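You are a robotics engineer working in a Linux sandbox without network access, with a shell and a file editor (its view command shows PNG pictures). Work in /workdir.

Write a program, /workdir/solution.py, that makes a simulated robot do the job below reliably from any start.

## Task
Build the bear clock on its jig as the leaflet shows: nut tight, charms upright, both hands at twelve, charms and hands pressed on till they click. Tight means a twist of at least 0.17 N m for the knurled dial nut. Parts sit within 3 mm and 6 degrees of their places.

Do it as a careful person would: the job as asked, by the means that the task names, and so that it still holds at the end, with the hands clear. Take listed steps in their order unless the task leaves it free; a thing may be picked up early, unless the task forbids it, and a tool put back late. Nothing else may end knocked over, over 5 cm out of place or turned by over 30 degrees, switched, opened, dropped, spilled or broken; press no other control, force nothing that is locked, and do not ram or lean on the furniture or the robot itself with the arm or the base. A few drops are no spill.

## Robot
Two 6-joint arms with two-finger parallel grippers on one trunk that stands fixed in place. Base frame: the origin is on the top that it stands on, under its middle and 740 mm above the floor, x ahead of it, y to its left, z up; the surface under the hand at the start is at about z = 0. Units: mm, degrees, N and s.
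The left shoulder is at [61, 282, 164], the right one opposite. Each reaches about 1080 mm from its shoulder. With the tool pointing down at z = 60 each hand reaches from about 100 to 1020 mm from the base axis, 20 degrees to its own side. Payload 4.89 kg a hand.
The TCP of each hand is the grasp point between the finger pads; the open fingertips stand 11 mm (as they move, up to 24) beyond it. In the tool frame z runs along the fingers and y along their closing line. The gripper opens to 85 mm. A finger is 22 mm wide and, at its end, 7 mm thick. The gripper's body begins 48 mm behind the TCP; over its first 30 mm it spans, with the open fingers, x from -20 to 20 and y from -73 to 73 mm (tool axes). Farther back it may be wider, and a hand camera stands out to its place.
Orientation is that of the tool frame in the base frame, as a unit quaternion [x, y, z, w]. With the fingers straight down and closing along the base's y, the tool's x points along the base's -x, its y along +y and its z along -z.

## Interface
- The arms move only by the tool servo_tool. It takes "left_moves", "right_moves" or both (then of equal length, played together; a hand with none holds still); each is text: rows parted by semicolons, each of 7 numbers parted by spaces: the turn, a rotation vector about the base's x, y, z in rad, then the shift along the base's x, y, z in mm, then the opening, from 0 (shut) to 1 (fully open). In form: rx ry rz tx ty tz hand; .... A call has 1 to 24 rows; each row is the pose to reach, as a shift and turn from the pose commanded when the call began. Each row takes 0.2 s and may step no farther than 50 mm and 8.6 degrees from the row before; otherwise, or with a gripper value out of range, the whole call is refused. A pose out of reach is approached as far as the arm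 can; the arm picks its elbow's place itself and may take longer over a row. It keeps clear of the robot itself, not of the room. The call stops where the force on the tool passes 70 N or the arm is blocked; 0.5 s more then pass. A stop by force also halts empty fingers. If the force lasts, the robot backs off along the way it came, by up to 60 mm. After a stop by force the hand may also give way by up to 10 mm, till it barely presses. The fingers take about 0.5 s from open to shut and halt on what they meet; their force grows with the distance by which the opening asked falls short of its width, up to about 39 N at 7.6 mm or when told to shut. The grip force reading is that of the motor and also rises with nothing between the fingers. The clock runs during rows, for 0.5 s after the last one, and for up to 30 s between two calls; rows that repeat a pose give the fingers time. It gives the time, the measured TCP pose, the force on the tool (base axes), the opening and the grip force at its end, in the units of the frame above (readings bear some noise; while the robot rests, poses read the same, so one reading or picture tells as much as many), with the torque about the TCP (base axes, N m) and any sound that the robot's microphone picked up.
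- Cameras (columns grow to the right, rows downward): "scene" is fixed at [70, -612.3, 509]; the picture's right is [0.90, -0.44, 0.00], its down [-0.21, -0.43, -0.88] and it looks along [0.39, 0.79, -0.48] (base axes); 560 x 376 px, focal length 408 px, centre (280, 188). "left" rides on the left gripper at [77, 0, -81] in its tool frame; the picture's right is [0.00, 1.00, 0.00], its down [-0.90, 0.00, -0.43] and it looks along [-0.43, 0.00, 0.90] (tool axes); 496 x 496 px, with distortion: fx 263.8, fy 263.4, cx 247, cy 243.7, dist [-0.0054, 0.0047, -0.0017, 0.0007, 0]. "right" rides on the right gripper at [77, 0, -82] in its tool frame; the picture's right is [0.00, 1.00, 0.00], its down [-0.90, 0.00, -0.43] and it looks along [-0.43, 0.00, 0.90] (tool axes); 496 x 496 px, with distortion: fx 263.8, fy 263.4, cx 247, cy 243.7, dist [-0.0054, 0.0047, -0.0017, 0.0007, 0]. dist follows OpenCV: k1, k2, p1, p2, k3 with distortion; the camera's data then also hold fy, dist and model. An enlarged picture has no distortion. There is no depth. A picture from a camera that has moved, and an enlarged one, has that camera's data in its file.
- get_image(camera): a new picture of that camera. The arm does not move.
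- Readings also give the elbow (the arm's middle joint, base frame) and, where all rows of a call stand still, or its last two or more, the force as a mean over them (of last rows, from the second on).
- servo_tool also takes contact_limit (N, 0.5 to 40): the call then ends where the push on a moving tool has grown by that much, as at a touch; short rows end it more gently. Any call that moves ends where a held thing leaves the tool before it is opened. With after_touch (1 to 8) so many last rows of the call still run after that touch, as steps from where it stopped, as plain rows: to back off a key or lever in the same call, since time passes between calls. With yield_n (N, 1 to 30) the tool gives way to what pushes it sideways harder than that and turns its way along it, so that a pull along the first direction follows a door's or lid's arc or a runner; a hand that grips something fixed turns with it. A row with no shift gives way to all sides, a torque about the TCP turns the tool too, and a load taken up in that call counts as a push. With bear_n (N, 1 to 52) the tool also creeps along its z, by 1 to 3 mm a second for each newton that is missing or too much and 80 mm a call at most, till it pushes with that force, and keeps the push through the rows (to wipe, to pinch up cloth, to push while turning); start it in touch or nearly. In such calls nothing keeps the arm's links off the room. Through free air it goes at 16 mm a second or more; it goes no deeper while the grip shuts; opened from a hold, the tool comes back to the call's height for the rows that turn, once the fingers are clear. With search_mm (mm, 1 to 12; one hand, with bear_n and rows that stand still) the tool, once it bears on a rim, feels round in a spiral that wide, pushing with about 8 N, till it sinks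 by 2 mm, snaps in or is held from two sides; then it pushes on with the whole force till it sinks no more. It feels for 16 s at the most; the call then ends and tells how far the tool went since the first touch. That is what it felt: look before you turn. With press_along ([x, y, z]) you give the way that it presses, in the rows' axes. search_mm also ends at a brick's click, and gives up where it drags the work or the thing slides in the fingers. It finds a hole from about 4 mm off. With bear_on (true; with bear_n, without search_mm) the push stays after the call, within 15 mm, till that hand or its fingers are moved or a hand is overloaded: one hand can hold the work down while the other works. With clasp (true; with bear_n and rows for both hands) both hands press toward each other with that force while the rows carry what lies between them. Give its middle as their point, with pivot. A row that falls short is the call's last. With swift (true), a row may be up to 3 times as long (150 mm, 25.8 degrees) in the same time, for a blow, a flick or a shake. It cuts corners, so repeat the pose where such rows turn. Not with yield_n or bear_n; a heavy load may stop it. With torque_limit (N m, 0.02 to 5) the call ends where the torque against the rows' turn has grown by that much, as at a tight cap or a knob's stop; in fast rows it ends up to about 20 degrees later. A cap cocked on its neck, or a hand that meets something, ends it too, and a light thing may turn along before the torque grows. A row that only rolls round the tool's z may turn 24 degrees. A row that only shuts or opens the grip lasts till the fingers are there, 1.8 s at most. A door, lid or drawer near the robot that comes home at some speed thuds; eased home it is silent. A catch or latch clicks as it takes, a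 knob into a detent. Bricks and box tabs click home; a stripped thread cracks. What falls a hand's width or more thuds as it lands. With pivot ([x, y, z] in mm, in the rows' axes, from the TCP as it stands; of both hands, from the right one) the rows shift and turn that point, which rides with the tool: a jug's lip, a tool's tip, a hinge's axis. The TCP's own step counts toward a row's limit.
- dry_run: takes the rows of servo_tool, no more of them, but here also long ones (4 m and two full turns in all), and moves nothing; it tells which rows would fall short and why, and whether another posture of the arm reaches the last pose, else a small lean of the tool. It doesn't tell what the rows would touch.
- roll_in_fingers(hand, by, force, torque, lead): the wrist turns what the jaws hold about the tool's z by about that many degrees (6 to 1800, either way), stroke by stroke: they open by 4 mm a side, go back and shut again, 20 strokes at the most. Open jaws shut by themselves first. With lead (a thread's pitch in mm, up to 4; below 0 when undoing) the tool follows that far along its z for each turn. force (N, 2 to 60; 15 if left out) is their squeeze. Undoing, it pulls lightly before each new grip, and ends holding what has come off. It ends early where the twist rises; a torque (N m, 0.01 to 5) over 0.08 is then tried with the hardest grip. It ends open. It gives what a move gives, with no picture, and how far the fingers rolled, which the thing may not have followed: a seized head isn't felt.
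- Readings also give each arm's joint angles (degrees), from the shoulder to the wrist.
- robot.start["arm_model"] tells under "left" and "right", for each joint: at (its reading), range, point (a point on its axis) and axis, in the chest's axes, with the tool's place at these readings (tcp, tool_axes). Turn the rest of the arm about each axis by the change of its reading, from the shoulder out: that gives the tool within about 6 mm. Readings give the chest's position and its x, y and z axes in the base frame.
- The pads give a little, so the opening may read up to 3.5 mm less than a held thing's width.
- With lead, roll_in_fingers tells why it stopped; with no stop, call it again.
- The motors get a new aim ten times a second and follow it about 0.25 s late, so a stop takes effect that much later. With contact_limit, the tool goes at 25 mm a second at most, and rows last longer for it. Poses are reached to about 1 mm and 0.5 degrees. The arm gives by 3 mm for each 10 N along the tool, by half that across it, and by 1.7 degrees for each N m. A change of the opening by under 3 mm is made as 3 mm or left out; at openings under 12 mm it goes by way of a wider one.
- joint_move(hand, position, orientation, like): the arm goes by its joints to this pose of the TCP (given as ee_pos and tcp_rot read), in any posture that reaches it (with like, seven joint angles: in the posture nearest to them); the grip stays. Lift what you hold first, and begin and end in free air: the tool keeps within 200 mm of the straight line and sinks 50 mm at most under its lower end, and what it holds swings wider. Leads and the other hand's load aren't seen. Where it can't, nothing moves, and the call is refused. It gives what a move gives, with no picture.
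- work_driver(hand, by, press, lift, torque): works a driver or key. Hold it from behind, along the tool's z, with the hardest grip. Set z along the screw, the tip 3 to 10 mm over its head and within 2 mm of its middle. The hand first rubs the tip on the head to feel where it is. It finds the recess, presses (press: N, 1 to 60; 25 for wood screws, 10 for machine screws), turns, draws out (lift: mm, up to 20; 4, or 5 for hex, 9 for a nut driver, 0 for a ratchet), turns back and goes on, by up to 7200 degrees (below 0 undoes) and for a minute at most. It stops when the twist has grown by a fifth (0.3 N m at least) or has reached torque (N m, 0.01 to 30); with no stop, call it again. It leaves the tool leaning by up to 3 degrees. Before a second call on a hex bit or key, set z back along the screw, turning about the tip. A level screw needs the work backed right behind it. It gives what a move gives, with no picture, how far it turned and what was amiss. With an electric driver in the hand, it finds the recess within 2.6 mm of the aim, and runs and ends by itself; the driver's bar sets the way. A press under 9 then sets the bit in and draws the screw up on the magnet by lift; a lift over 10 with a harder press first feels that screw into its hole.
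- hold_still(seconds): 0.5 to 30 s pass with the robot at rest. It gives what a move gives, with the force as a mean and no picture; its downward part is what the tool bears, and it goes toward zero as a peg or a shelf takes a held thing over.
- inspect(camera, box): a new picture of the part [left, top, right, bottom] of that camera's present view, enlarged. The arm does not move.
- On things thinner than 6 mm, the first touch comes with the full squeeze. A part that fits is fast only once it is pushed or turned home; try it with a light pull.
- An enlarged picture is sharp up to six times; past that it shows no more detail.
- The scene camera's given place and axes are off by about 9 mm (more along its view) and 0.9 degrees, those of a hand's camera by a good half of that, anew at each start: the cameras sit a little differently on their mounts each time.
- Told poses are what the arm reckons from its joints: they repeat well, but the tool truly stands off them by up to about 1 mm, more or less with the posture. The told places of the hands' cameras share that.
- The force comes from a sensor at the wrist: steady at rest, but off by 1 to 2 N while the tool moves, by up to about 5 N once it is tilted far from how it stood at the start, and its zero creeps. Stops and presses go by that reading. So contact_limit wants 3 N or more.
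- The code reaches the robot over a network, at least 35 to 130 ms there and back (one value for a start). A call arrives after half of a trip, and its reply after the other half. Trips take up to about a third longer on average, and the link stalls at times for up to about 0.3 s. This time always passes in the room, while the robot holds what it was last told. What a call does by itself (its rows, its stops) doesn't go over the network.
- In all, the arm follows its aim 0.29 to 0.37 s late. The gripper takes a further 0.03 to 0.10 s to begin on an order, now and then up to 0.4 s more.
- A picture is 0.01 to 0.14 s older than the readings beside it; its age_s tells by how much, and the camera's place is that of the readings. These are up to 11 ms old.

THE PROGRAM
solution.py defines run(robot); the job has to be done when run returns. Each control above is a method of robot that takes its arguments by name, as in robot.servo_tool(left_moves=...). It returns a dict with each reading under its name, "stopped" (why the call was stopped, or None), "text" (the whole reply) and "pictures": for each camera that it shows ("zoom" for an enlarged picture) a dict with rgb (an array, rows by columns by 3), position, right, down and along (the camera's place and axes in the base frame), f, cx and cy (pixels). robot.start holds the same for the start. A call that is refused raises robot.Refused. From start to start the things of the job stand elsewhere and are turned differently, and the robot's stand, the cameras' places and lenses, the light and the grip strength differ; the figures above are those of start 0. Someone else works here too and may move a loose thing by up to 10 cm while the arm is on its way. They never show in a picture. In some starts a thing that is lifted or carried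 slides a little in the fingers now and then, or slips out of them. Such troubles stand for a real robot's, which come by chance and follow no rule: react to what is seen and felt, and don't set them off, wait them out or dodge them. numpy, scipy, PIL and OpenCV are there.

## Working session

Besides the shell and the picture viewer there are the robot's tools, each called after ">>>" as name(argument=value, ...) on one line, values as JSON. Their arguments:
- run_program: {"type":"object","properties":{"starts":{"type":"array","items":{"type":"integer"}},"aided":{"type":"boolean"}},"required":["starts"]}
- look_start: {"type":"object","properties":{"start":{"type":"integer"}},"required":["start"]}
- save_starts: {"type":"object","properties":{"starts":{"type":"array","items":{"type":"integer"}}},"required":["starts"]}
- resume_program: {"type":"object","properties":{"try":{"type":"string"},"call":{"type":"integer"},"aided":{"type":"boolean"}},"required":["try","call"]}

Start 0 reads:
clock: 0.0
left_ee_pos: [481.1, 289.1, 346.3]
left_tcp_rot: [0.0, 1.0, 0.0, 0.0]
left_ft_force: [0.0, 0.0, 0.0]
left_torque: [0.0, 0.0, 0.0]
left_gripper_width: 85.2
left_grip_force: 0.0
left_joint angles: [-0.4, -9.7, 0.0, 99.0, 89.2, 90.0, -0.4]
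left_elbow: [-12.1, 411.9, 583.0]
right_ee_pos: [543.0, -141.6, 348.5]
right_tcp_rot: [0.0, 1.0, 0.0, 0.001]
right_ft_force: [0.0, 0.0, 0.0]
right_torque: [0.0, 0.0, 0.0]
right_gripper_width: 85.2
right_grip_force: 0.1
right_joint angles: [16.0, 6.6, 0.0, 82.8, 89.5, 90.0, 16.0]
right_elbow: [105.0, -399.9, 586.0]
chest position: [0.1, 0.2, 163.9]
chest axes: [[1.0, 0.0, 0.0], [0.0, 1.0, 0.0], [0.0, 0.0, 1.0]]
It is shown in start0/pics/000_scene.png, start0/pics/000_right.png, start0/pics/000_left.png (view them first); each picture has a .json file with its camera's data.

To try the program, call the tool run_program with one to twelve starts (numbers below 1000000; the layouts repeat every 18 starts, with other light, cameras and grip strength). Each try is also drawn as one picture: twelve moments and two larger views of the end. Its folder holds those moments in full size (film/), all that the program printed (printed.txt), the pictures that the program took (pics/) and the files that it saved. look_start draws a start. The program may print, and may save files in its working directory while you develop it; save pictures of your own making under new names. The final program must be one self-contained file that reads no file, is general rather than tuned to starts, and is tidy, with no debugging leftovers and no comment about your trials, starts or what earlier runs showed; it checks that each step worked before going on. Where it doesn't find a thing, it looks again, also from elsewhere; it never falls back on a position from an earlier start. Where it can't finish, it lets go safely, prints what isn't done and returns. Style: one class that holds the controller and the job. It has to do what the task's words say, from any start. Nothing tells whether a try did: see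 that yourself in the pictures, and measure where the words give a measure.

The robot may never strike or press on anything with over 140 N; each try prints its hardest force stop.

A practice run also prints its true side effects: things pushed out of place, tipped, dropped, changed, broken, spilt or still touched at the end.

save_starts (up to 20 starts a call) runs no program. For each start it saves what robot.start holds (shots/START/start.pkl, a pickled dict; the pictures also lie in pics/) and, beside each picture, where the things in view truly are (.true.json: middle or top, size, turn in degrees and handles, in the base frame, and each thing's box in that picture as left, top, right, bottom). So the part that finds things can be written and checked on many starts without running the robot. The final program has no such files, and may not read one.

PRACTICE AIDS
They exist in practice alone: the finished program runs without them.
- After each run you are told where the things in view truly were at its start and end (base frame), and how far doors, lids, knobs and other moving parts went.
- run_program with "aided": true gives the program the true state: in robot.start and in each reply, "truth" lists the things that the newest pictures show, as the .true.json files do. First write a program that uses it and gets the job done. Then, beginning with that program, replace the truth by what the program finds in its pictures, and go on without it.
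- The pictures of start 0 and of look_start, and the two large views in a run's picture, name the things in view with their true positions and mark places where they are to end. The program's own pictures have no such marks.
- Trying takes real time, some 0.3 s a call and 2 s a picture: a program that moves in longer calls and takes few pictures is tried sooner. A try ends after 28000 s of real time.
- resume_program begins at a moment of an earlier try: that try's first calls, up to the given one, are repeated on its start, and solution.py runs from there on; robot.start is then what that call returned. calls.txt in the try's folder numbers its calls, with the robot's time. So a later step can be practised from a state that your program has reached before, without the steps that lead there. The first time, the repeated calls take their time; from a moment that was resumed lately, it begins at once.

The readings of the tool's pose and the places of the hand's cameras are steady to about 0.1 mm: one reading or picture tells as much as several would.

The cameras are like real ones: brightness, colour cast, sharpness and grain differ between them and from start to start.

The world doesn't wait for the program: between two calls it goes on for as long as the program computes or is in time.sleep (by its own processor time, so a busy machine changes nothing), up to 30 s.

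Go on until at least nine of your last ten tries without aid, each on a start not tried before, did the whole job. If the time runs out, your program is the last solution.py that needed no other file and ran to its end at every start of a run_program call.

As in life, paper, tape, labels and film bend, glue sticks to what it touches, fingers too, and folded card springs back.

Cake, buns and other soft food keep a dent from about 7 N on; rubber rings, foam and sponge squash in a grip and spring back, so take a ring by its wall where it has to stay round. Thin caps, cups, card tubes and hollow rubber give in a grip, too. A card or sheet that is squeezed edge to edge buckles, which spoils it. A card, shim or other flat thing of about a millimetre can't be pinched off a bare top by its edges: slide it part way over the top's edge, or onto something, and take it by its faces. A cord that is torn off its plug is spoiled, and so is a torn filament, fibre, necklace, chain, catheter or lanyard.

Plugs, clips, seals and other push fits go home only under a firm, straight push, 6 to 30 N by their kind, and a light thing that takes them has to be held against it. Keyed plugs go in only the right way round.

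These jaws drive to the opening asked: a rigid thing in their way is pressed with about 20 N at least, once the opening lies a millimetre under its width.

```bash
cd /workdir; ls -laR . | head -50; cat start0/pics/*.json; nproc; free -g; python3 -c "import cv2, numpy, scipy; print(cv2.__version__, numpy.__version__, scipy.__version__)"
```

```text
.:
total 16
drwxr-xr-x  4 agent agent 4096 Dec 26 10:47 .
drwxr-xr-x 22 root  root  4096 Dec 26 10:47 ..
drwxr-xr-x  2 agent agent 4096 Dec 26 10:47 pics
drwxr-xr-x  3 agent agent 4096 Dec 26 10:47 start0

./pics:
total 8
drwxr-xr-x 2 agent agent 4096 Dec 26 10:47 .
drwxr-xr-x 4 agent agent 4096 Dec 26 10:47 ..

./start0:
total 12
drwxr-xr-x 3 agent agent 4096 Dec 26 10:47 .
drwxr-xr-x 4 agent agent 4096 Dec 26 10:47 ..
drwxr-xr-x 2 agent agent 4096 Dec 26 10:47 pics

./start0/pics:
total 1008
drwxr-xr-x 2 agent agent   4096 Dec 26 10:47 .
drwxr-xr-x 3 agent agent   4096 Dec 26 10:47 ..
-rw-r--r-- 1 agent agent    269 Jan  1  1970 000_left.json
-rw-r--r-- 1 agent agent 335371 Jan  1  1970 000_left.png
-rw-r--r-- 1 agent agent    272 Jan  1  1970 000_right.json
-rw-r--r-- 1 agent agent 311651 Jan  1  1970 000_right.png
-rw-r--r-- 1 agent agent    193 Jan  1  1970 000_scene.json
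-rw-r--r-- 1 agent agent 359486 Jan  1  1970 000_scene.png
{"position": [404.6, 288.8, 427.8], "right": [-0.0006, 1.0, 0.0005], "down": [0.9023, 0.0003, 0.431], "along": [0.431, 0.0007, -0.9023], "f": 263.8, "cx": 247.0, "cy": 243.7, "fy": 263.4, "dist": [-0.0054, 0.0047, -0.0017, 0.0007, 0], "model": "radial", "age_s": 0.031}{"position": [466.5, -141.9, 429.7], "right": [-0.0012, 1.0, 0.0005], "down": [0.9017, 0.0008, 0.4322], "along": [0.4322, 0.0009, -0.9017], "f": 263.8, "cx": 247.0, "cy": 243.7, "fy": 263.4, "dist": [-0.0054, 0.0047, -0.0017, 0.0007, 0], "model": "radial", "age_s": 0.042}{"position": [70.0, -612.3, 509.0], "right": [0.8981, -0.4398, 0.0], "down": [-0.2115, -0.432, -0.8767], "along": [0.3856, 0.7874, -0.481], "f": 407.5, "cx": 280.0, "cy": 188.0, "age_s": 0.041}2
               total        used        free      shared  buff/cache   available
Mem:               3           0           3           0           0           3
Swap:              0           0           0
4.12.0 2.3.5 1.16.1
```

View /workdir/start0/pics/000_scene.png

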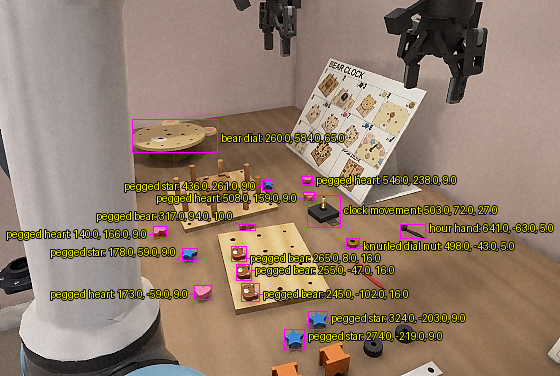

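View /workdir/start0/pics/000_right.png

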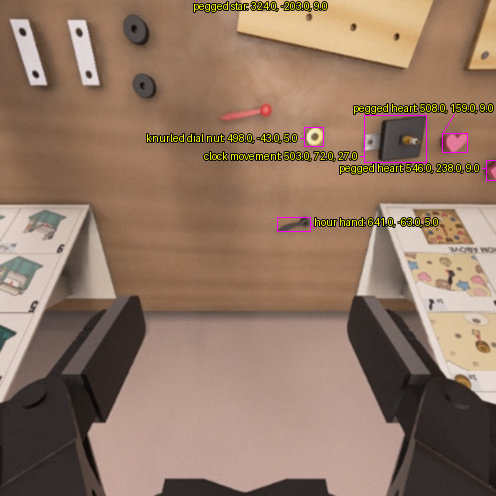

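View /workdir/start0/pics/000_left.png

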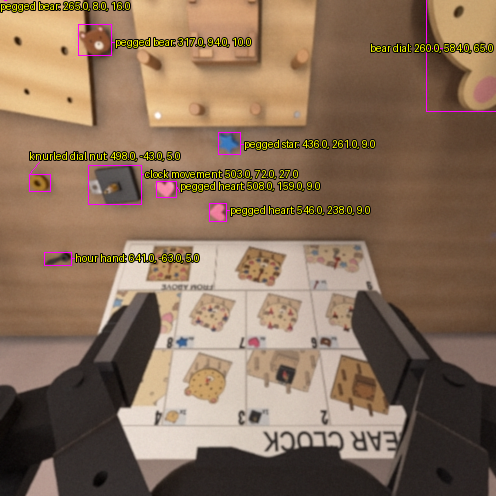

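>>> save_starts(starts=[0,1,2,3,4,5,6,7,8,9,10,11,12,13,14,15,16,17])

```text
shots/0: start.pkl, pics/000_scene.true.json, pics/000_right.true.json, pics/000_left.true.json
shots/1: start.pkl, pics/000_scene.true.json, pics/000_right.true.json, pics/000_left.true.json
shots/2: start.pkl, pics/000_scene.true.json, pics/000_right.true.json, pics/000_left.true.json
shots/3: start.pkl, pics/000_scene.true.json, pics/000_right.true.json, pics/000_left.true.json
shots/4: start.pkl, pics/000_scene.true.json, pics/000_right.true.json, pics/000_left.true.json
shots/5: start.pkl, pics/000_scene.true.json, pics/000_right.true.json, pics/000_left.true.json
shots/6: start.pkl, pics/000_scene.true.json, pics/000_right.true.json, pics/000_left.true.json
shots/7: start.pkl, pics/000_scene.true.json, pics/000_right.true.json, pics/000_left.true.json
shots/8: start.pkl, pics/000_scene.true.json, pics/000_right.true.json, pics/000_left.true.json
shots/9: start.pkl, pics/000_scene.true.json, pics/000_right.true.json, pics/000_left.true.json
shots/10: start.pkl, pics/000_scene.true.json, pics/000_right.true.json, pics/000_left.true.json
shots/11: start.pkl, pics/000_scene.true.json, pics/000_right.true.json, pics/000_left.true.json
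shots/12: start.pkl, pics/000_scene.true.json, pics/000_right.true.json, pics/000_left.true.json
shots/13: start.pkl, pics/000_scene.true.json, pics/000_right.true.json, pics/000_left.true.json
shots/14: start.pkl, pics/000_scene.true.json, pics/000_right.true.json, pics/000_left.true.json
shots/15: start.pkl, pics/000_scene.true.json, pics/000_right.true.json, pics/000_left.true.json
shots/16: start.pkl, pics/000_scene.true.json, pics/000_right.true.json, pics/000_left.true.json
shots/17: start.pkl, pics/000_scene.true.json, pics/000_right.true.json, pics/000_left.true.json
```

>>> look_start(start=1)

```text
clock: 0.0
left_ee_pos: [496.6, 261.2, 306.7]
left_tcp_rot: [0.0, 1.0, 0.0, 0.0]
left_ft_force: [0.0, 0.0, 0.0]
left_torque: [0.0, 0.0, 0.0]
left_gripper_width: 85.3
left_grip_force: 0.0
left_joint angles: [3.2, -6.2, 0.0, 101.7, 95.6, 90.0, 3.2]
left_elbow: [13.9, 416.1, 586.8]
right_ee_pos: [497.3, -259.3, 304.5]
right_tcp_rot: [0.001, 1.0, 0.0, 0.0]
right_ft_force: [0.0, 0.0, 0.0]
right_torque: [0.0, 0.0, 0.0]
right_gripper_width: 85.3
right_grip_force: 0.1
right_joint angles: [3.5, -5.9, 0.0, 101.8, 95.9, 90.0, 3.5]
right_elbow: [16.1, -415.8, 586.9]
chest position: [-0.0, -0.1, 164.1]
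chest axes: [[1.0, -0.0004, 0.0], [0.0004, 1.0, 0.0], [0.0, 0.0, 1.0]]
pictures: runs/002_start1/pics/000_scene.png, runs/002_start1/pics/000_right.png, runs/002_start1/pics/000_left.png
```

```bash
cd /workdir; ls shots/0 shots/0/pics; cat shots/0/pics/*.true.json; python3 -c "
import pickle
d=pickle.load(open('shots/0/start.pkl','rb'))
for k,v in d.items():
    if k!='pictures': print(k, ':', v)
print({k:list(v.keys()) for k,v in d['pictures'].items()})
"
```

```text
shots/0:
pics
start.pkl

shots/0/pics:
000_left.json
000_left.png
000_left.true.json
000_right.json
000_right.png
000_right.true.json
000_scene.json
000_scene.png
000_scene.true.json
{"time_s": 0.0, "things": [{"name": "clock movement", "centre": [503.0, 72.0, 27.0], "size": [56.0, 78.0, 53.0], "yaw": -174.0, "tilt": 0, "foot_top_z": [0.0, 53.0], "box": [88, 165, 141, 204]}, {"name": "bear dial", "centre": [260.0, 584.0, 65.0], "size": [216.0, 222.0, 9.0], "yaw": -55.0, "tilt": 0, "foot_top_z": [60.0, 69.0], "box": [426, -16, 506, 111]}, {"name": "knurled dial nut", "centre": [498.0, -43.0, 5.0], "size": [25.0, 25.0, 10.0], "yaw": 157.0, "tilt": 0, "foot_top_z": [0.0, 10.0], "box": [29, 174, 50, 191]}, {"name": "pegged bear", "centre": [317.0, 94.0, 10.0], "size": [32.0, 26.0, 17.0], "yaw": 116.0, "tilt": 31, "foot_top_z": [-8.0, 28.0], "box": [78, 24, 111, 55]}, {"name": "pegged bear", "centre": [265.0, 8.0, 16.0], "size": [32.0, 26.0, 17.0], "yaw": -95.0, "tilt": 0, "foot_top_z": [7.0, 24.0], "box": [-11, -15, 24, -1]}, {"name": "pegged bear", "centre": [255.0, -47.0, 16.0], "size": [32.0, 26.0, 17.0], "yaw": -107.0, "tilt": 0, "foot_top_z": [7.0, 24.0]}, {"name": "pegged bear", "centre": [245.0, -102.0, 16.0], "size": [32.0, 26.0, 17.0], "yaw": -94.0, "tilt": 0, "foot_top_z": [7.0, 24.0]}, {"name": "pegged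 heart", "centre": [173.0, -59.0, 9.0], "size": [29.0, 24.0, 17.0], "yaw": -31.0, "tilt": 0, "foot_top_z": [0.0, 17.0]}, {"name": "pegged heart", "centre": [546.0, 238.0, 9.0], "size": [29.0, 24.0, 17.0], "yaw": 2.0, "tilt": 0, "foot_top_z": [0.0, 17.0], "box": [209, 203, 226, 221]}, {"name": "pegged heart", "centre": [508.0, 159.0, 9.0], "size": [29.0, 24.0, 17.0], "yaw": 92.0, "tilt": 0, "foot_top_z": [0.0, 17.0], "box": [156, 181, 176, 197]}, {"name": "pegged heart", "centre": [140.0, 166.0, 9.0], "size": [29.0, 24.0, 17.0], "yaw": -167.0, "tilt": 0, "foot_top_z": [0.0, 17.0]}, {"name": "pegged star", "centre": [274.0, -219.0, 9.0], "size": [31.0, 29.0, 17.0], "yaw": -91.0, "tilt": 0, "foot_top_z": [0.0, 17.0]}, {"name": "pegged star", "centre": [436.0, 261.0, 9.0], "size": [31.0, 29.0, 17.0], "yaw": 62.0, "tilt": 32, "foot_top_z": [-6.0, 24.0], "box": [218, 132, 240, 154]}, {"name": "pegged star", "centre": [178.0, 59.0, 9.0], "size": [31.0, 29.0, 17.0], "yaw": 38.0, "tilt": 0, "foot_top_z": [0.0, 17.0]}, {"name": "pegged star", "centre": [324.0, -203.0, 9.0], "size": [31.0, 29.0, 17.0], "yaw": -162.0, "tilt": 0, "foot_top_z": [0.0, 17.0]}, {"name": "hour hand", "centre": [641.0, -63.0, 5.0], "size": [16.0, 58.0, 9.0], "yaw": -159.0, "tilt": 0, "foot_top_z": [0.0, 9.0], "box": [44, 252, 71, 265]}]}{"time_s": 0.0, "things": [{"name": "clock movement", "centre": [503.0, 72.0, 27.0], "size": [56.0, 78.0, 53.0], "yaw": -174.0, "tilt": 0, "foot_top_z": [0.0, 53.0], "box": [364, 115, 426, 162]}, {"name": "bear dial", "centre": [260.0, 584.0, 65.0], "size": [216.0, 222.0, 9.0], "yaw": -55.0, "tilt": 0, "foot_top_z": [60.0, 69.0]}, {"name": "knurled dial nut", "centre": [498.0, -43.0, 5.0], "size": [25.0, 25.0, 10.0], "yaw": 157.0, "tilt": 0, "foot_top_z": [0.0, 10.0], "box":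 [304, 127, 323, 146]}, {"name": "pegged bear", "centre": [317.0, 94.0, 10.0], "size": [32.0, 26.0, 17.0], "yaw": 116.0, "tilt": 31, "foot_top_z": [-8.0, 28.0]}, {"name": "pegged bear", "centre": [265.0, 8.0, 16.0], "size": [32.0, 26.0, 17.0], "yaw": -95.0, "tilt": 0, "foot_top_z": [7.0, 24.0]}, {"name": "pegged bear", "centre": [255.0, -47.0, 16.0], "size": [32.0, 26.0, 17.0], "yaw": -107.0, "tilt": 0, "foot_top_z": [7.0, 24.0]}, {"name": "pegged bear", "centre": [245.0, -102.0, 16.0], "size": [32.0, 26.0, 17.0], "yaw": -94.0, "tilt": 0, "foot_top_z": [7.0, 24.0]}, {"name": "pegged heart", "centre": [173.0, -59.0, 9.0], "size": [29.0, 24.0, 17.0], "yaw": -31.0, "tilt": 0, "foot_top_z": [0.0, 17.0]}, {"name": "pegged heart", "centre": [546.0, 238.0, 9.0], "size": [29.0, 24.0, 17.0], "yaw": 2.0, "tilt": 0, "foot_top_z": [0.0, 17.0], "box": [486, 160, 504, 180]}, {"name": "pegged heart", "centre": [508.0, 159.0, 9.0], "size": [29.0, 24.0, 17.0], "yaw": 92.0, "tilt": 0, "foot_top_z": [0.0, 17.0], "box": [442, 133, 467, 152]}, {"name": "pegged heart", "centre": [140.0, 166.0, 9.0], "size": [29.0, 24.0, 17.0], "yaw": -167.0, "tilt": 0, "foot_top_z": [0.0, 17.0]}, {"name": "pegged star", "centre": [274.0, -219.0, 9.0], "size": [31.0, 29.0, 17.0], "yaw": -91.0, "tilt": 0, "foot_top_z": [0.0, 17.0]}, {"name": "pegged star", "centre": [436.0, 261.0, 9.0], "size": [31.0, 29.0, 17.0], "yaw": 62.0, "tilt": 32, "foot_top_z": [-6.0, 24.0]}, {"name": "pegged star", "centre": [178.0, 59.0, 9.0], "size": [31.0, 29.0, 17.0], "yaw": 38.0, "tilt": 0, "foot_top_z": [0.0, 17.0]}, {"name": "pegged star", "centre": [324.0, -203.0, 9.0], "size": [31.0, 29.0, 17.0], "yaw": -162.0, "tilt": 0, "foot_top_z": [0.0, 17.0], "box": [193, -13, 199, -7]}, {"name": "hour hand", "centre": [641.0, -63.0, 5.0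], "size": [16.0, 58.0, 9.0], "yaw": -159.0, "tilt": 0, "foot_top_z": [0.0, 9.0], "box": [277, 217, 310, 231]}]}{"time_s": 0.0, "things": [{"name": "clock movement", "centre": [503.0, 72.0, 27.0], "size": [56.0, 78.0, 53.0], "yaw": -174.0, "tilt": 0, "foot_top_z": [0.0, 53.0], "box": [307, 195, 340, 227]}, {"name": "bear dial", "centre": [260.0, 584.0, 65.0], "size": [216.0, 222.0, 9.0], "yaw": -55.0, "tilt": 0, "foot_top_z": [60.0, 69.0], "box": [132, 119, 217, 152]}, {"name": "knurled dial nut", "centre": [498.0, -43.0, 5.0], "size": [25.0, 25.0, 10.0], "yaw": 157.0, "tilt": 0, "foot_top_z": [0.0, 10.0], "box": [346, 238, 359, 248]}, {"name": "pegged bear", "centre": [317.0, 94.0, 10.0], "size": [32.0, 26.0, 17.0], "yaw": 116.0, "tilt": 31, "foot_top_z": [-8.0, 28.0], "box": [239, 224, 255, 230]}, {"name": "pegged bear", "centre": [265.0, 8.0, 16.0], "size": [32.0, 26.0, 17.0], "yaw": -95.0, "tilt": 0, "foot_top_z": [7.0, 24.0], "box": [231, 246, 246, 261]}, {"name": "pegged bear", "centre": [255.0, -47.0, 16.0], "size": [32.0, 26.0, 17.0], "yaw": -107.0, "tilt": 0, "foot_top_z": [7.0, 24.0], "box": [236, 264, 251, 280]}, {"name": "pegged bear", "centre": [245.0, -102.0, 16.0], "size": [32.0, 26.0, 17.0], "yaw": -94.0, "tilt": 0, "foot_top_z": [7.0, 24.0], "box": [241, 283, 259, 301]}, {"name": "pegged heart", "centre": [173.0, -59.0, 9.0], "size": [29.0, 24.0, 17.0], "yaw": -31.0, "tilt": 0, "foot_top_z": [0.0, 17.0], "box": [194, 285, 211, 299]}, {"name": "pegged heart", "centre": [546.0, 238.0, 9.0], "size": [29.0, 24.0, 17.0], "yaw": 2.0, "tilt": 0, "foot_top_z": [0.0, 17.0], "box": [302, 176, 312, 184]}, {"name": "pegged heart", "centre": [508.0, 159.0, 9.0], "size": [29.0, 24.0, 17.0], "yaw": 92.0, "tilt": 0, "foot_top_z": [0.0, 17.0], "box": [303, 192, 314, 201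]}, {"name": "pegged heart", "centre": [140.0, 166.0, 9.0], "size": [29.0, 24.0, 17.0], "yaw": -167.0, "tilt": 0, "foot_top_z": [0.0, 17.0], "box": [153, 226, 166, 237]}, {"name": "pegged star", "centre": [274.0, -219.0, 9.0], "size": [31.0, 29.0, 17.0], "yaw": -91.0, "tilt": 0, "foot_top_z": [0.0, 17.0], "box": [284, 329, 304, 349]}, {"name": "pegged star", "centre": [436.0, 261.0, 9.0], "size": [31.0, 29.0, 17.0], "yaw": 62.0, "tilt": 32, "foot_top_z": [-6.0, 24.0], "box": [262, 180, 273, 190]}, {"name": "pegged star", "centre": [178.0, 59.0, 9.0], "size": [31.0, 29.0, 17.0], "yaw": 38.0, "tilt": 0, "foot_top_z": [0.0, 17.0], "box": [182, 248, 197, 260]}, {"name": "pegged star", "centre": [324.0, -203.0, 9.0], "size": [31.0, 29.0, 17.0], "yaw": -162.0, "tilt": 0, "foot_top_z": [0.0, 17.0], "box": [308, 311, 327, 329]}, {"name": "hour hand", "centre": [641.0, -63.0, 5.0], "size": [16.0, 58.0, 9.0], "yaw": -159.0, "tilt": 0, "foot_top_z": [0.0, 9.0], "box": [400, 224, 425, 238]}]}stopped : None
text : clock: 0.0
left_ee_pos: [481.1, 289.1, 346.3]
left_tcp_rot: [0.0, 1.0, 0.0, 0.0]
left_ft_force: [0.0, 0.0, 0.0]
left_torque: [0.0, 0.0, 0.0]
left_gripper_width: 85.2
left_grip_force: 0.0
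left_joint angles: [-0.4, -9.7, 0.0, 99.0, 89.2, 90.0, -0.4]
left_elbow: [-12.1, 411.9, 583.0]
right_ee_pos: [543.0, -141.6, 348.5]
right_tcp_rot: [0.0, 1.0, 0.0, 0.001]
right_ft_force: [0.0, 0.0, 0.0]
right_torque: [0.0, 0.0, 0.0]
right_gripper_width: 85.2
right_grip_force: 0.1
right_joint angles: [16.0, 6.6, 0.0, 82.8, 89.5, 90.0, 16.0]
right_elbow: [105.0, -399.9, 586.0]
chest position: [0.1, 0.2, 163.9]
chest axes: [[1.0, 0.0, 0.0], [0.0, 1.0, 0.0], [0.0, 0.0, 1.0]]
clock : 0.0
left_ee_pos : [481.1, 289.1, 346.3]
left_tcp_rot : [0.0, 1.0, 0.0, 0.0]
left_ft_force : [0.0, 0.0, 0.0]
left_torque : [0.0, 0.0, 0.0]
left_gripper_width : 85.2
left_grip_force : 0.0
left_joint angles : [-0.4, -9.7, 0.0, 99.0, 89.2, 90.0, -0.4]
left_elbow : [-12.1, 411.9, 583.0]
right_ee_pos : [543.0, -141.6, 348.5]
right_tcp_rot : [0.0, 1.0, 0.0, 0.001]
right_ft_force : [0.0, 0.0, 0.0]
right_torque : [0.0, 0.0, 0.0]
right_gripper_width : 85.2
right_grip_force : 0.1
right_joint angles : [16.0, 6.6, 0.0, 82.8, 89.5, 90.0, 16.0]
right_elbow : [105.0, -399.9, 586.0]
chest position : [0.1, 0.2, 163.9]
chest axes : [[1.0, 0.0, 0.0], [0.0, 1.0, 0.0], [0.0, 0.0, 1.0]]
arm_model : {'left': {'at': [-0.41, -9.74, 0.0, 98.96, 89.22, 90.04, -0.42], 'range': [[-170.0, 170.0], [-95.0, 112.0], [0.0, 0.0], [2.0, 164.0], [-66.0, 273.0], [-170.0, 170.0], [-175.0, 175.0]], 'point': [[60.0, 420.0, 0.0], [61.0, 282.0, 0.0], [61.0, 282.0, 0.0], [-11.8, 412.5, 418.9], [380.1, 415.3, 424.2], [381.0, 288.3, 424.2], [481.0, 289.1, 324.2]], 'axis': [[0.0, 0.0, -1.0], [-0.0072, 1.0, 0.0], [0.0, 0.0, 0.0], [-0.0072, 1.0, 0.0], [0.0072, -1.0, 0.0], [1.0, 0.0072, -0.0001], [0.0001, -0.0006, 1.0]], 'slides': [False, False, False, False, False, False, False], 'tcp': [481.0, 289.2, 182.2], 'tool_axes': [[-1.0, 0.0001, 0.0001],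 [0.0001, 1.0, 0.0006], [-0.0001, 0.0006, -1.0]]}, 'right': {'at': [16.05, 6.61, 0.0, 82.77, 89.45, 89.99, 16.04], 'range': [[-170.0, 170.0], [-95.0, 112.0], [0.0, 0.0], [2.0, 164.0], [-66.0, 273.0], [-170.0, 170.0], [-175.0, 175.0]], 'point': [[60.0, -420.0, 0.0], [21.9, -287.4, 0.0], [21.9, -287.4, 0.0], [105.1, -399.8, 422.2], [481.8, -291.4, 426.5], [446.7, -169.3, 426.5], [542.9, -141.6, 326.6]], 'axis': [[0.0, 0.0, 1.0], [-0.2764, 0.961, 0.0], [0.0, 0.0, 0.0], [-0.2764, 0.961, 0.0], [0.2764, -0.961, 0.0], [-0.961, -0.2764, -0.0014], [0.0013, 0.0005, -1.0]], 'slides': [False, False, False, False, False, False, False], 'tcp': [543.1, -141.6, 184.6], 'tool_axes': [[-1.0, -0.0001, -0.0013], [-0.0001, 1.0, 0.0005], [0.0013, 0.0005, -1.0]]}}
{'scene': ['position', 'right', 'down', 'along', 'f', 'cx', 'cy', 'age_s', 'rgb'], 'right': ['position', 'right', 'down', 'along', 'f', 'cx', 'cy', 'fy', 'dist', 'model', 'age_s', 'rgb'], 'left': ['position', 'right', 'down', 'along', 'f', 'cx', 'cy', 'fy', 'dist', 'model', 'age_s', 'rgb']}
```

View /workdir/runs/002_start1/pics/000_scene.png

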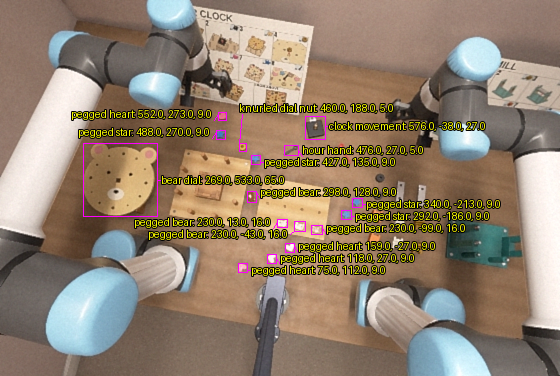

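```bash
cd /workdir; mkdir -p tmp; python3 -c "
import pickle, numpy as np, cv2
for part in range(2):
    ims=[]
    for s in range(part*9,part*9+9):
        d=pickle.load(open(f'shots/{s}/start.pkl','rb'))
        im=d['pictures']['scene']['rgb'].copy()
        print(s, im.shape, d['pictures']['scene']['position'], d['pictures']['scene']['f'], d['left_ee_pos'], d['right_ee_pos'], d['chest position'], d['pictures']['left']['f'],d['pictures']['left']['dist'], d['pictures']['left']['rgb'].shape)
        cv2.putText(im,str(s),(5,25),0,0.9,(255,255,0),2)
        ims.append(cv2.resize(im,(560,376)))
    sheet=np.vstack([np.hstack(ims[i*3:i*3+3]) for i in range(3)])
    cv2.imwrite(f'tmp/scenes{part}.png',sheet[...,::-1])
"
```

```text
0 (376, 560, 3) [  70.  -612.3  509. ] 407.5 [481.1, 289.1, 346.3] [543.0, -141.6, 348.5] [0.1, 0.2, 163.9] 263.8 [-0.0054  0.0047 -0.0017  0.0007  0.    ] (496, 496, 3)
1 (376, 560, 3) [ 104.4    6.7 1119. ] 338.6 [496.6, 261.2, 306.7] [497.3, -259.3, 304.5] [-0.0, -0.1, 164.1] 263.8 [-0.0054  0.0047 -0.0017  0.0007  0.    ] (496, 496, 3)
2 (376, 560, 3) [ 225.5 -609.9  332. ] 489.8 [609.4, 447.5, 275.3] [558.5, -53.4, 329.9] [0.0, 0.1, 164.0] 263.8 [-0.0054  0.0047 -0.0017  0.0007  0.    ] (496, 496, 3)
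3 (376, 560, 3) [   3.7  216.6 1247.2] 356.0 [518.2, 215.9, 347.9] [670.3, -374.5, 264.9] [-0.2, 0.1, 164.0] 263.8 [-0.0054  0.0047 -0.0017  0.0007  0.    ] (496, 496, 3)
4 (376, 560, 3) [-661.4 -511.3  719.2] 516.5 [520.5, 513.0, 341.4] [474.8, -9.7, 290.6] [0.2, -0.1, 164.2] 263.8 [-0.0054  0.0047 -0.0017  0.0007  0.    ] (496, 496, 3)
5 (376, 560, 3) [-373.9 -399.1  496. ] 440.7 [463.9, 561.7, 356.3] [474.7, -7.8, 268.2] [-0.1, -0.2, 163.8] 263.8 [-0.0054  0.0047 -0.0017  0.0007  0.    ] (496, 496, 3)
6 (376, 560, 3) [-301.  1299.2  811.3] 516.5 [207.5, 921.0, 351.2] [474.0, 25.4, 288.9] [-0.0, -0.1, 164.0] 263.8 [-0.0054  0.0047 -0.0017  0.0007  0.    ] (496, 496, 3)
7 (376, 560, 3) [-101.8   66.5  855. ] 216.8 [207.6, 918.0, 306.5] [653.3, -282.0, 272.2] [-0.0, -0.2, 164.0] 263.8 [-0.0054  0.0047 -0.0017  0.0007  0.    ] (496, 496, 3)
8 (376, 560, 3) [-425.1 -320.3  509.2] 516.5 [466.6, 448.9, 262.9] [474.0, -28.9, 368.2] [-0.1, -0.1, 163.9] 263.8 [-0.0054  0.0047 -0.0017  0.0007  0.    ] (496, 496, 3)
9 (376, 560, 3) [  49.3  130.4 1079.3] 418.7 [421.1, 448.1, 340.9] [552.6, 97.3, 262.2] [0.2, -0.0, 163.8] 263.8 [-0.0054  0.0047 -0.0017  0.0007  0.    ] (496, 496, 3)
10 (376, 560, 3) [ 124.1 -598.9  501.4] 446.4 [549.2, 463.4, 343.5] [474.8, -5.7, 266.6] [-0.1, -0.1, 164.0] 263.8 [-0.0054  0.0047 -0.0017  0.0007  0.    ] (496, 496, 3)
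11 (376, 560, 3) [  52.4 -583.4  410.1] 450.1 [509.6, 607.8, 357.8] [388.8, 17.1, 357.4] [-0.1, 0.0, 164.0] 263.8 [-0.0054  0.0047 -0.0017  0.0007  0.    ] (496, 496, 3)
12 (376, 560, 3) [ 213.5 -627.3  334.7] 502.5 [523.0, 560.9, 302.2] [472.7, 43.9, 267.7] [0.0, 0.0, 164.0] 263.8 [-0.0054  0.0047 -0.0017  0.0007  0.    ] (496, 496, 3)
13 (376, 560, 3) [-644.9 -512.7  703.2] 516.5 [529.5, 518.4, 263.1] [388.0, 24.8, 366.2] [-0.3, -0.2, 163.8] 263.8 [-0.0054  0.0047 -0.0017  0.0007  0.    ] (496, 496, 3)
14 (376, 560, 3) [-208.4 -171.7 1003. ] 432.2 [488.1, 277.5, 275.8] [530.2, -183.4, 339.4] [0.0, 0.1, 164.0] 263.8 [-0.0054  0.0047 -0.0017  0.0007  0.    ] (496, 496, 3)
15 (376, 560, 3) [ -45.5   -6.6 1214.5] 346.6 [413.3, 598.2, 348.6] [653.7, -282.5, 271.8] [-0.0, -0.1, 163.9] 263.8 [-0.0054  0.0047 -0.0017  0.0007  0.    ] (496, 496, 3)
16 (376, 560, 3) [ -43.9 -612.5  513.1] 498.3 [580.7, 445.3, 297.3] [547.7, -122.4, 321.8] [-0.1, 0.0, 163.9] 263.8 [-0.0054  0.0047 -0.0017  0.0007  0.    ] (496, 496, 3)
17 (376, 560, 3) [  95.4 -867.1  608.6] 516.5 [519.5, 580.3, 317.8] [471.4, 58.5, 273.9] [-0.0, 0.1, 164.0] 263.8 [-0.0054  0.0047 -0.0017  0.0007  0.    ] (496, 496, 3)
```

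View /workdir/tmp/scenes0.png

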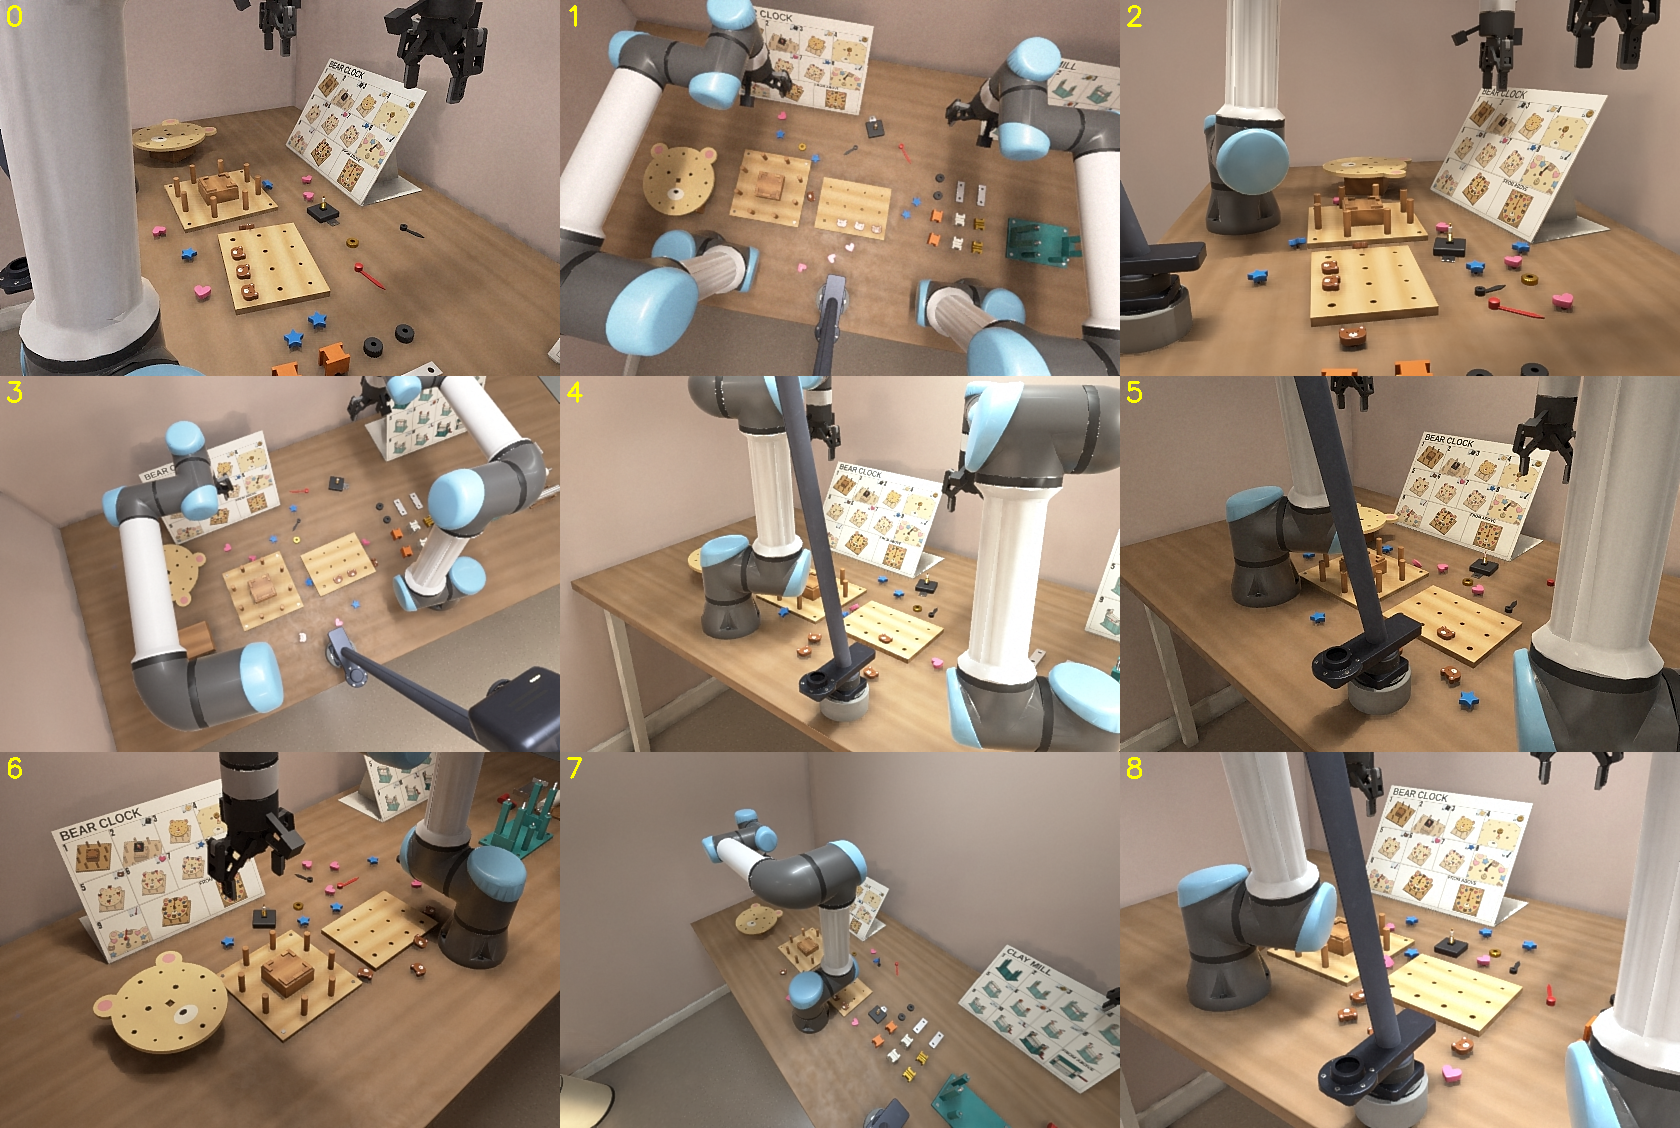

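View /workdir/tmp/scenes1.png

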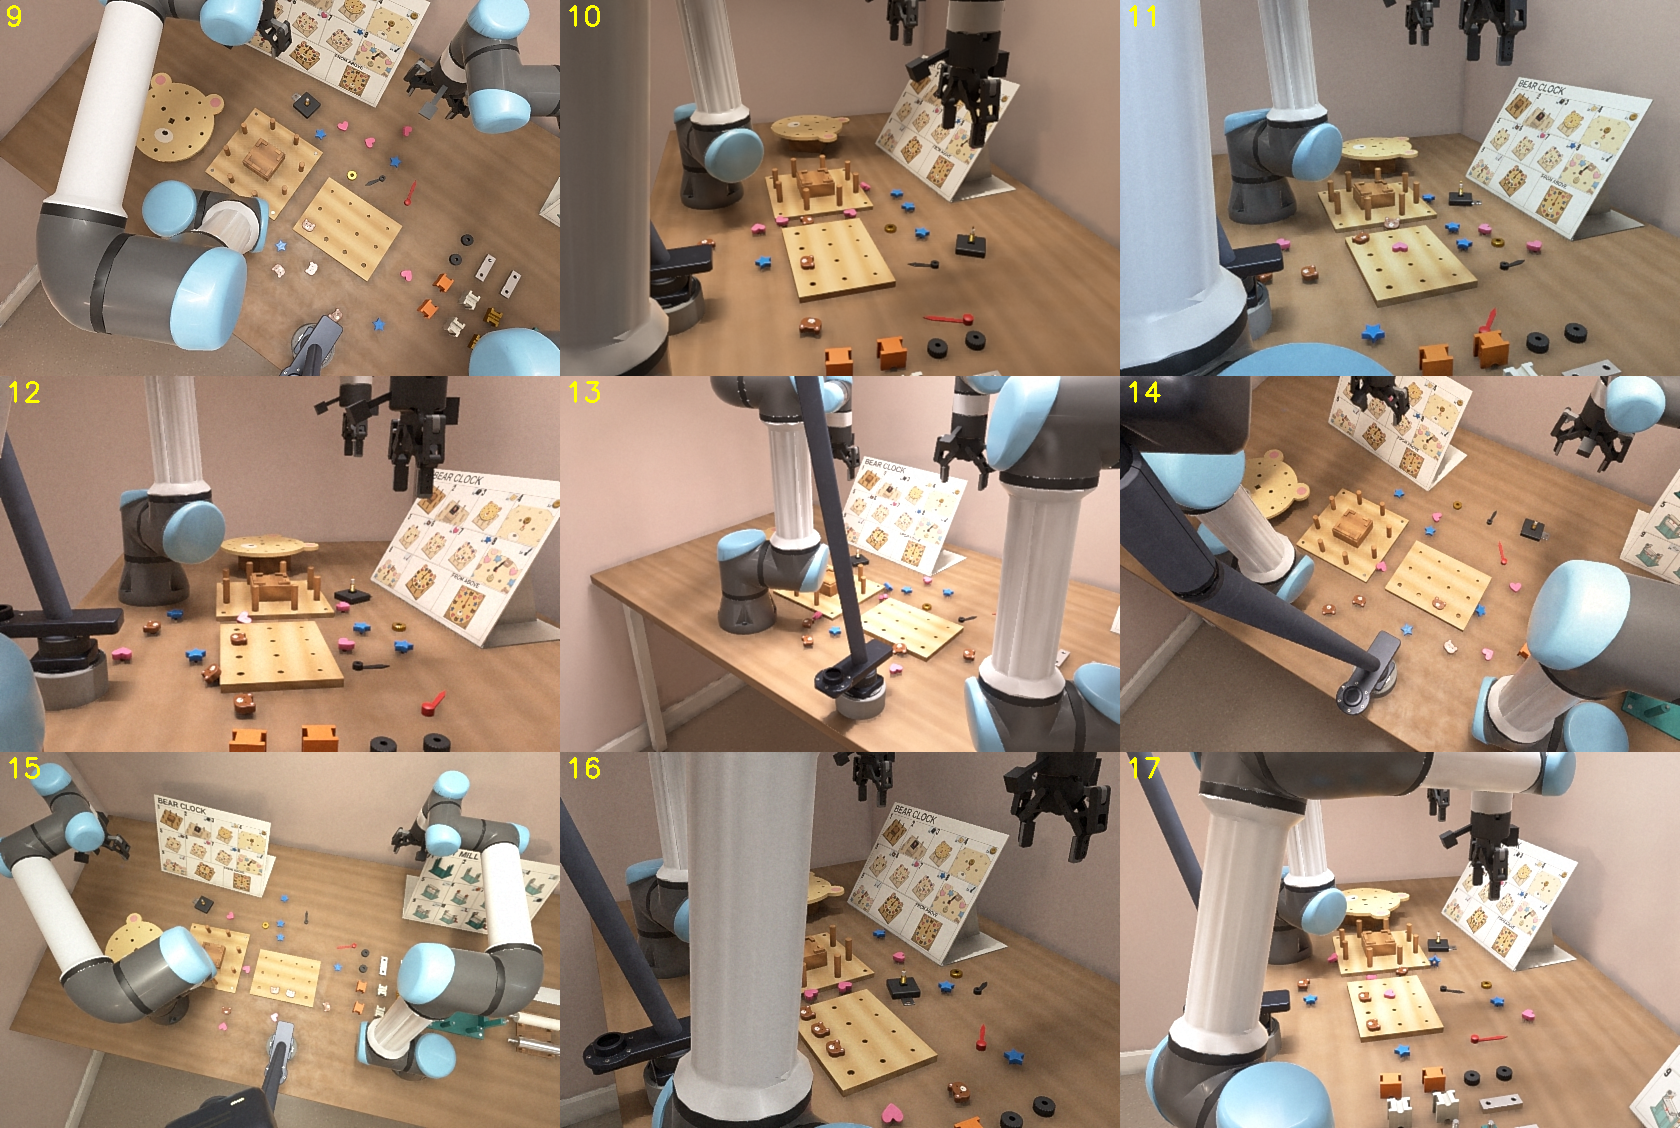

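```bash
cd /workdir; python3 -c "
import json
for s in range(18):
    th={}
    for c in ['scene','left','right']:
        d=json.load(open(f'shots/{s}/pics/000_{c}.true.json'))
        for t in d['things']:
            th[(t['name'],tuple(t['centre']))]=t
    out=[]
    for (n,c),t in th.items():
        out.append('%s(%d,%d,%d y%d%s)'%(n.split()[-1] if 'hand' not in n else n.split()[0],*c,t['yaw'],' T%d'%t['tilt'] if t['tilt'] else ''))
    print(s,len(out),' '.join(out))
"
```

```text
0 16 movement(503,72,27 y-174) dial(260,584,65 y-55) nut(498,-43,5 y157) bear(317,94,10 y116 T31) bear(265,8,16 y-95) bear(255,-47,16 y-107) bear(245,-102,16 y-94) heart(173,-59,9 y-31) heart(546,238,9 y2) heart(508,159,9 y92) heart(140,166,9 y-167) star(274,-219,9 y-91) star(436,261,9 y62 T32) star(178,59,9 y38) star(324,-203,9 y-162) hour(641,-63,5 y-159)
1 16 movement(576,-38,27 y-69) dial(269,533,65 y-85) nut(460,188,5 y64) bear(298,128,9 y-156 T35) bear(230,13,16 y-85) bear(230,-43,16 y-97) bear(230,-99,16 y-84) heart(552,273,9 y-31) heart(75,112,9 y131) heart(159,-27,9 y-61) heart(118,27,9 y173) star(292,-186,9 y87) star(340,-213,9 y97) star(488,270,9 y-9) star(427,135,9 y-115) hour(476,27,5 y43)
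2 16 movement(440,178,27 y161) dial(340,636,65 y-106) nut(529,44,5 y-115) bear(284,206,10 y-86 T32) bear(230,113,16 y-85) bear(230,57,16 y-97) bear(251,-76,9 y1) heart(262,513,9 y84) heart(452,283,9 y-77) heart(541,-42,9 y8) heart(526,97,9 y-2) star(177,254,9 y-95 T32) star(120,118,9 y90) star(459,91,9 y-9) star(563,158,9 y2) hour(463,29,5 y-69)
3 16 movement(582,-278,27 y148) dial(496,447,5 y141) nut(433,-30,5 y-98) bear(96,96,9 y-20) bear(233,-104,16 y-84) bear(235,-160,16 y-95) bear(240,-253,10 y-4 T43) heart(93,-37,9 y-152) heart(426,148,8 y31 T47) heart(500,217,9 y-42) heart(322,-259,9 y-142 T39) star(469,50,9 y-84) star(555,-68,9 y-32) star(127,-124,9 y130) star(265,-6,8 y36 T32) hour(490,-53,5 y38)
4 16 movement(537,124,27 y107) dial(232,639,65 y-90) nut(424,83,5 y0) bear(77,179,9 y-16) bear(133,198,9 y-60) bear(230,57,16 y-97) bear(108,11,9 y-104) heart(316,211,9 y-4 T39) heart(234,-86,9 y43) star(454,162,9 y-88) star(495,247,9 y132) star(175,343,8 y45 T32) hour(441,41,5 y-80) minute(444,-89,6 y-32) leaflet(673,399,133 y-91) nut(435,-180,7 y-90)
5 16 movement(476,118,27 y98) dial(382,505,65 y-89) nut(399,107,5 y174) bear(180,7,16 y-97) bear(101,-66,9 y74) heart(381,250,8 y22 T45) heart(406,190,9 y-177) heart(374,60,9 y-3) star(227,490,9 y73) star(396,369,9 y11) star(74,-121,9 y-153) star(59,232,9 y-22) hour(378,-22,5 y-81) minute(547,-61,6 y-142) block(384,505,30 y-89) nut(385,-230,7 y-90)
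6 16 movement(449,711,27 y-132) dial(320,1053,65 y-80) nut(425,622,5 y-57) bear(156,676,9 y30) bear(89,581,9 y-19) bear(141,509,10 y-149 T31) bear(193,404,9 y-73) heart(534,485,9 y-2) heart(414,525,9 y158) heart(481,439,9 y150) heart(281,337,9 y-79) star(432,834,9 y-108) star(429,341,9 y-53) star(354,561,9 y-65) star(368,656,9 y94) hour(507,527,5 y-77)
7 14 movement(270,241,27 y-91) dial(149,1027,65 y-65) nut(411,532,5 y64) bear(83,670,9 y-35) bear(180,407,16 y-97) bear(180,351,16 y-84) heart(169,275,9 y20) heart(487,475,9 y-86) star(351,545,9 y-159) star(433,622,9 y-102) minute(499,330,6 y132) leaflet(649,-160,133 y-90) block(150,1028,30 y-65) crank(363,-341,10 y0 T90)
8 16 movement(450,169,27 y-87) dial(277,615,46 y-83 T20) nut(476,82,5 y-106) bear(170,197,9 y-14) bear(113,176,9 y142) bear(97,103,9 y42) bear(153,-24,9 y-13) heart(302,237,8 y37 T45) heart(435,329,9 y2) heart(86,-42,9 y-85) heart(421,78,9 y-19) star(540,139,9 y94) star(537,33,9 y122) star(500,312,9 y-151) star(359,217,9 y47) hour(451,23,5 y-79)
9 16 movement(508,372,27 y-9) dial(246,606,65 y-78) nut(409,151,5 y164) bear(230,169,16 y-90) bear(97,165,9 y77) bear(147,101,9 y3) bear(89,-8,9 y-20) heart(601,102,9 y177 T39) heart(272,-99,9 y83) heart(509,243,9 y-32) heart(512,164,9 y-174) star(132,-103,9 y-58) star(454,281,9 y132) star(506,76,9 y-147) star(151,195,9 y-120) hour(432,92,5 y57)
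10 16 movement(557,54,27 y-30) dial(350,692,65 y-119) nut(424,152,5 y-75) bear(258,215,9 y94) bear(49,177,9 y-154) bear(230,57,16 y-97) bear(207,-95,9 y156) heart(425,350,9 y-161 T31) heart(204,231,9 y-52) heart(359,226,9 y138) heart(154,213,9 y-174) star(490,289,9 y161) star(154,90,9 y12) star(491,219,9 y148) star(475,110,9 y33) hour(440,18,5 y68)
11 16 movement(517,313,27 y-115) dial(391,641,65 y-101) nut(477,93,5 y119) bear(310,233,10 y-32 T43) bear(228,171,16 y35) bear(118,89,9 y-87) bear(44,109,9 y124) heart(474,143,9 y-100) heart(83,212,9 y-51) heart(527,45,9 y-1) heart(285,114,16 y163) star(433,342,9 y38) star(418,172,9 y128) star(174,-95,9 y93) star(405,97,9 y107) hour(462,17,5 y-78)
12 16 movement(488,357,27 y-62) dial(313,624,65 y-59) nut(519,176,5 y-1) bear(84,201,9 y77) bear(230,113,16 y-85) bear(191,10,10 y103 T34) bear(230,-77,9 y-86) heart(398,92,9 y-59) heart(442,274,9 y52) heart(242,227,9 y-68 T35) heart(53,92,9 y-176) star(116,264,9 y85) star(490,76,9 y-35) star(445,160,9 y175) star(165,73,9 y-142) hour(424,28,5 y-89)
13 16 movement(494,425,27 y66) dial(304,652,65 y-109) nut(405,101,5 y-127) bear(133,276,9 y-157) bear(76,221,9 y55) bear(192,37,10 y114 T32) bear(276,-92,9 y-156) heart(124,4,9 y149) heart(179,283,9 y24 T39) heart(527,176,9 y48) heart(363,210,8 y93 T45) star(151,199,9 y-163) star(499,95,9 y72) star(419,240,9 y-158 T41) star(438,186,9 y-171) hour(427,-8,5 y-115)
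14 16 movement(568,-173,27 y-172) dial(268,540,65 y-114) nut(537,56,5 y-95) bear(80,185,9 y124) bear(139,133,9 y100) bear(230,-43,16 y-97) bear(147,-118,9 y-114) heart(253,139,9 y106 T30) heart(373,-191,9 y-60) heart(179,-204,9 y51) heart(466,88,9 y-178) star(272,-139,9 y-109 T30) star(482,220,9 y55) star(413,81,9 y70) star(131,-8,9 y93) hour(554,-48,5 y-91)
15 16 movement(453,411,27 y-16) dial(212,562,65 y-107) nut(416,151,5 y-62) bear(78,211,9 y-81) bear(180,63,16 y-85) bear(180,7,16 y-97) bear(163,-124,9 y24) heart(91,46,9 y179) heart(237,177,9 y58) heart(423,286,9 y-23) heart(25,208,9 y91) star(309,-139,9 y-12) star(380,85,9 y-83) star(536,103,9 y105) star(434,97,9 y-85) hour(483,6,5 y-82)
16 16 movement(434,63,27 y160) dial(404,558,65 y-84) nut(568,72,5 y-51) bear(230,69,16 y-90) bear(230,13,16 y-85) bear(230,-43,16 y-97) bear(347,-206,9 y75) heart(242,-192,9 y158 T39) heart(336,130,9 y-171) heart(496,180,9 y-116) heart(266,136,9 y-150) star(471,-185,9 y36) star(524,301,9 y-86) star(511,31,9 y-112) hour(580,9,5 y-64) minute(473,-112,6 y-45)
17 16 movement(480,359,27 y-103) dial(306,594,65 y-124) nut(521,132,5 y-49) bear(340,228,9 y57) bear(230,113,16 y-85) bear(102,213,9 y-107) bear(230,1,16 y-84) heart(554,-19,9 y-100) heart(284,113,16 y-84) heart(185,334,10 y36 T31) heart(261,204,10 y75 T36) star(273,-84,9 y-63) star(431,257,12 y-25 T90) star(514,46,9 y-9) star(115,138,9 y-145) hour(436,127,5 y-116)
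```

```bash
cd /workdir; cat > solution.py <<'EOF'
import numpy as np, cv2, time, json
from scipy.spatial.transform import Rotation as Rot
def save(name, pic):
    cv2.imwrite(name+'.png', pic['rgb'][...,::-1])
def run(robot):
    print(robot.start.get('truth'))
    print([a for a in dir(robot) if not a.startswith('_')])
    # leaflet through the scene camera
    for i,box in enumerate([(370,85,560,275),(400,90,490,180),(470,95,560,185),(380,150,470,240),(440,160,540,260)]):
        r=robot.inspect(camera='scene',box=list(box))
        print(r['text'], {k:(v if k!='rgb' else v.shape) for k,v in r['pictures']['zoom'].items()})
    # left camera facing the leaflet
    R=Rot.from_quat([0,1,0,0])
    R=Rot.from_euler('y',-30,degrees=True)*R
    r=robot.joint_move(hand='left',position=[520,400,260],orientation=list(R.as_quat()))
    print(r['text'])
    r=robot.get_image(camera='left')
    for box in [(0,0,248,248),(248,0,496,248),(0,248,248,496),(248,248,496,496),(124,124,372,372)]:
        r=robot.inspect(camera='left',box=list(box))
        print({k:(v if k!='rgb' else v.shape) for k,v in r['pictures']['zoom'].items()})
EOF
```

```text
(no output)
```

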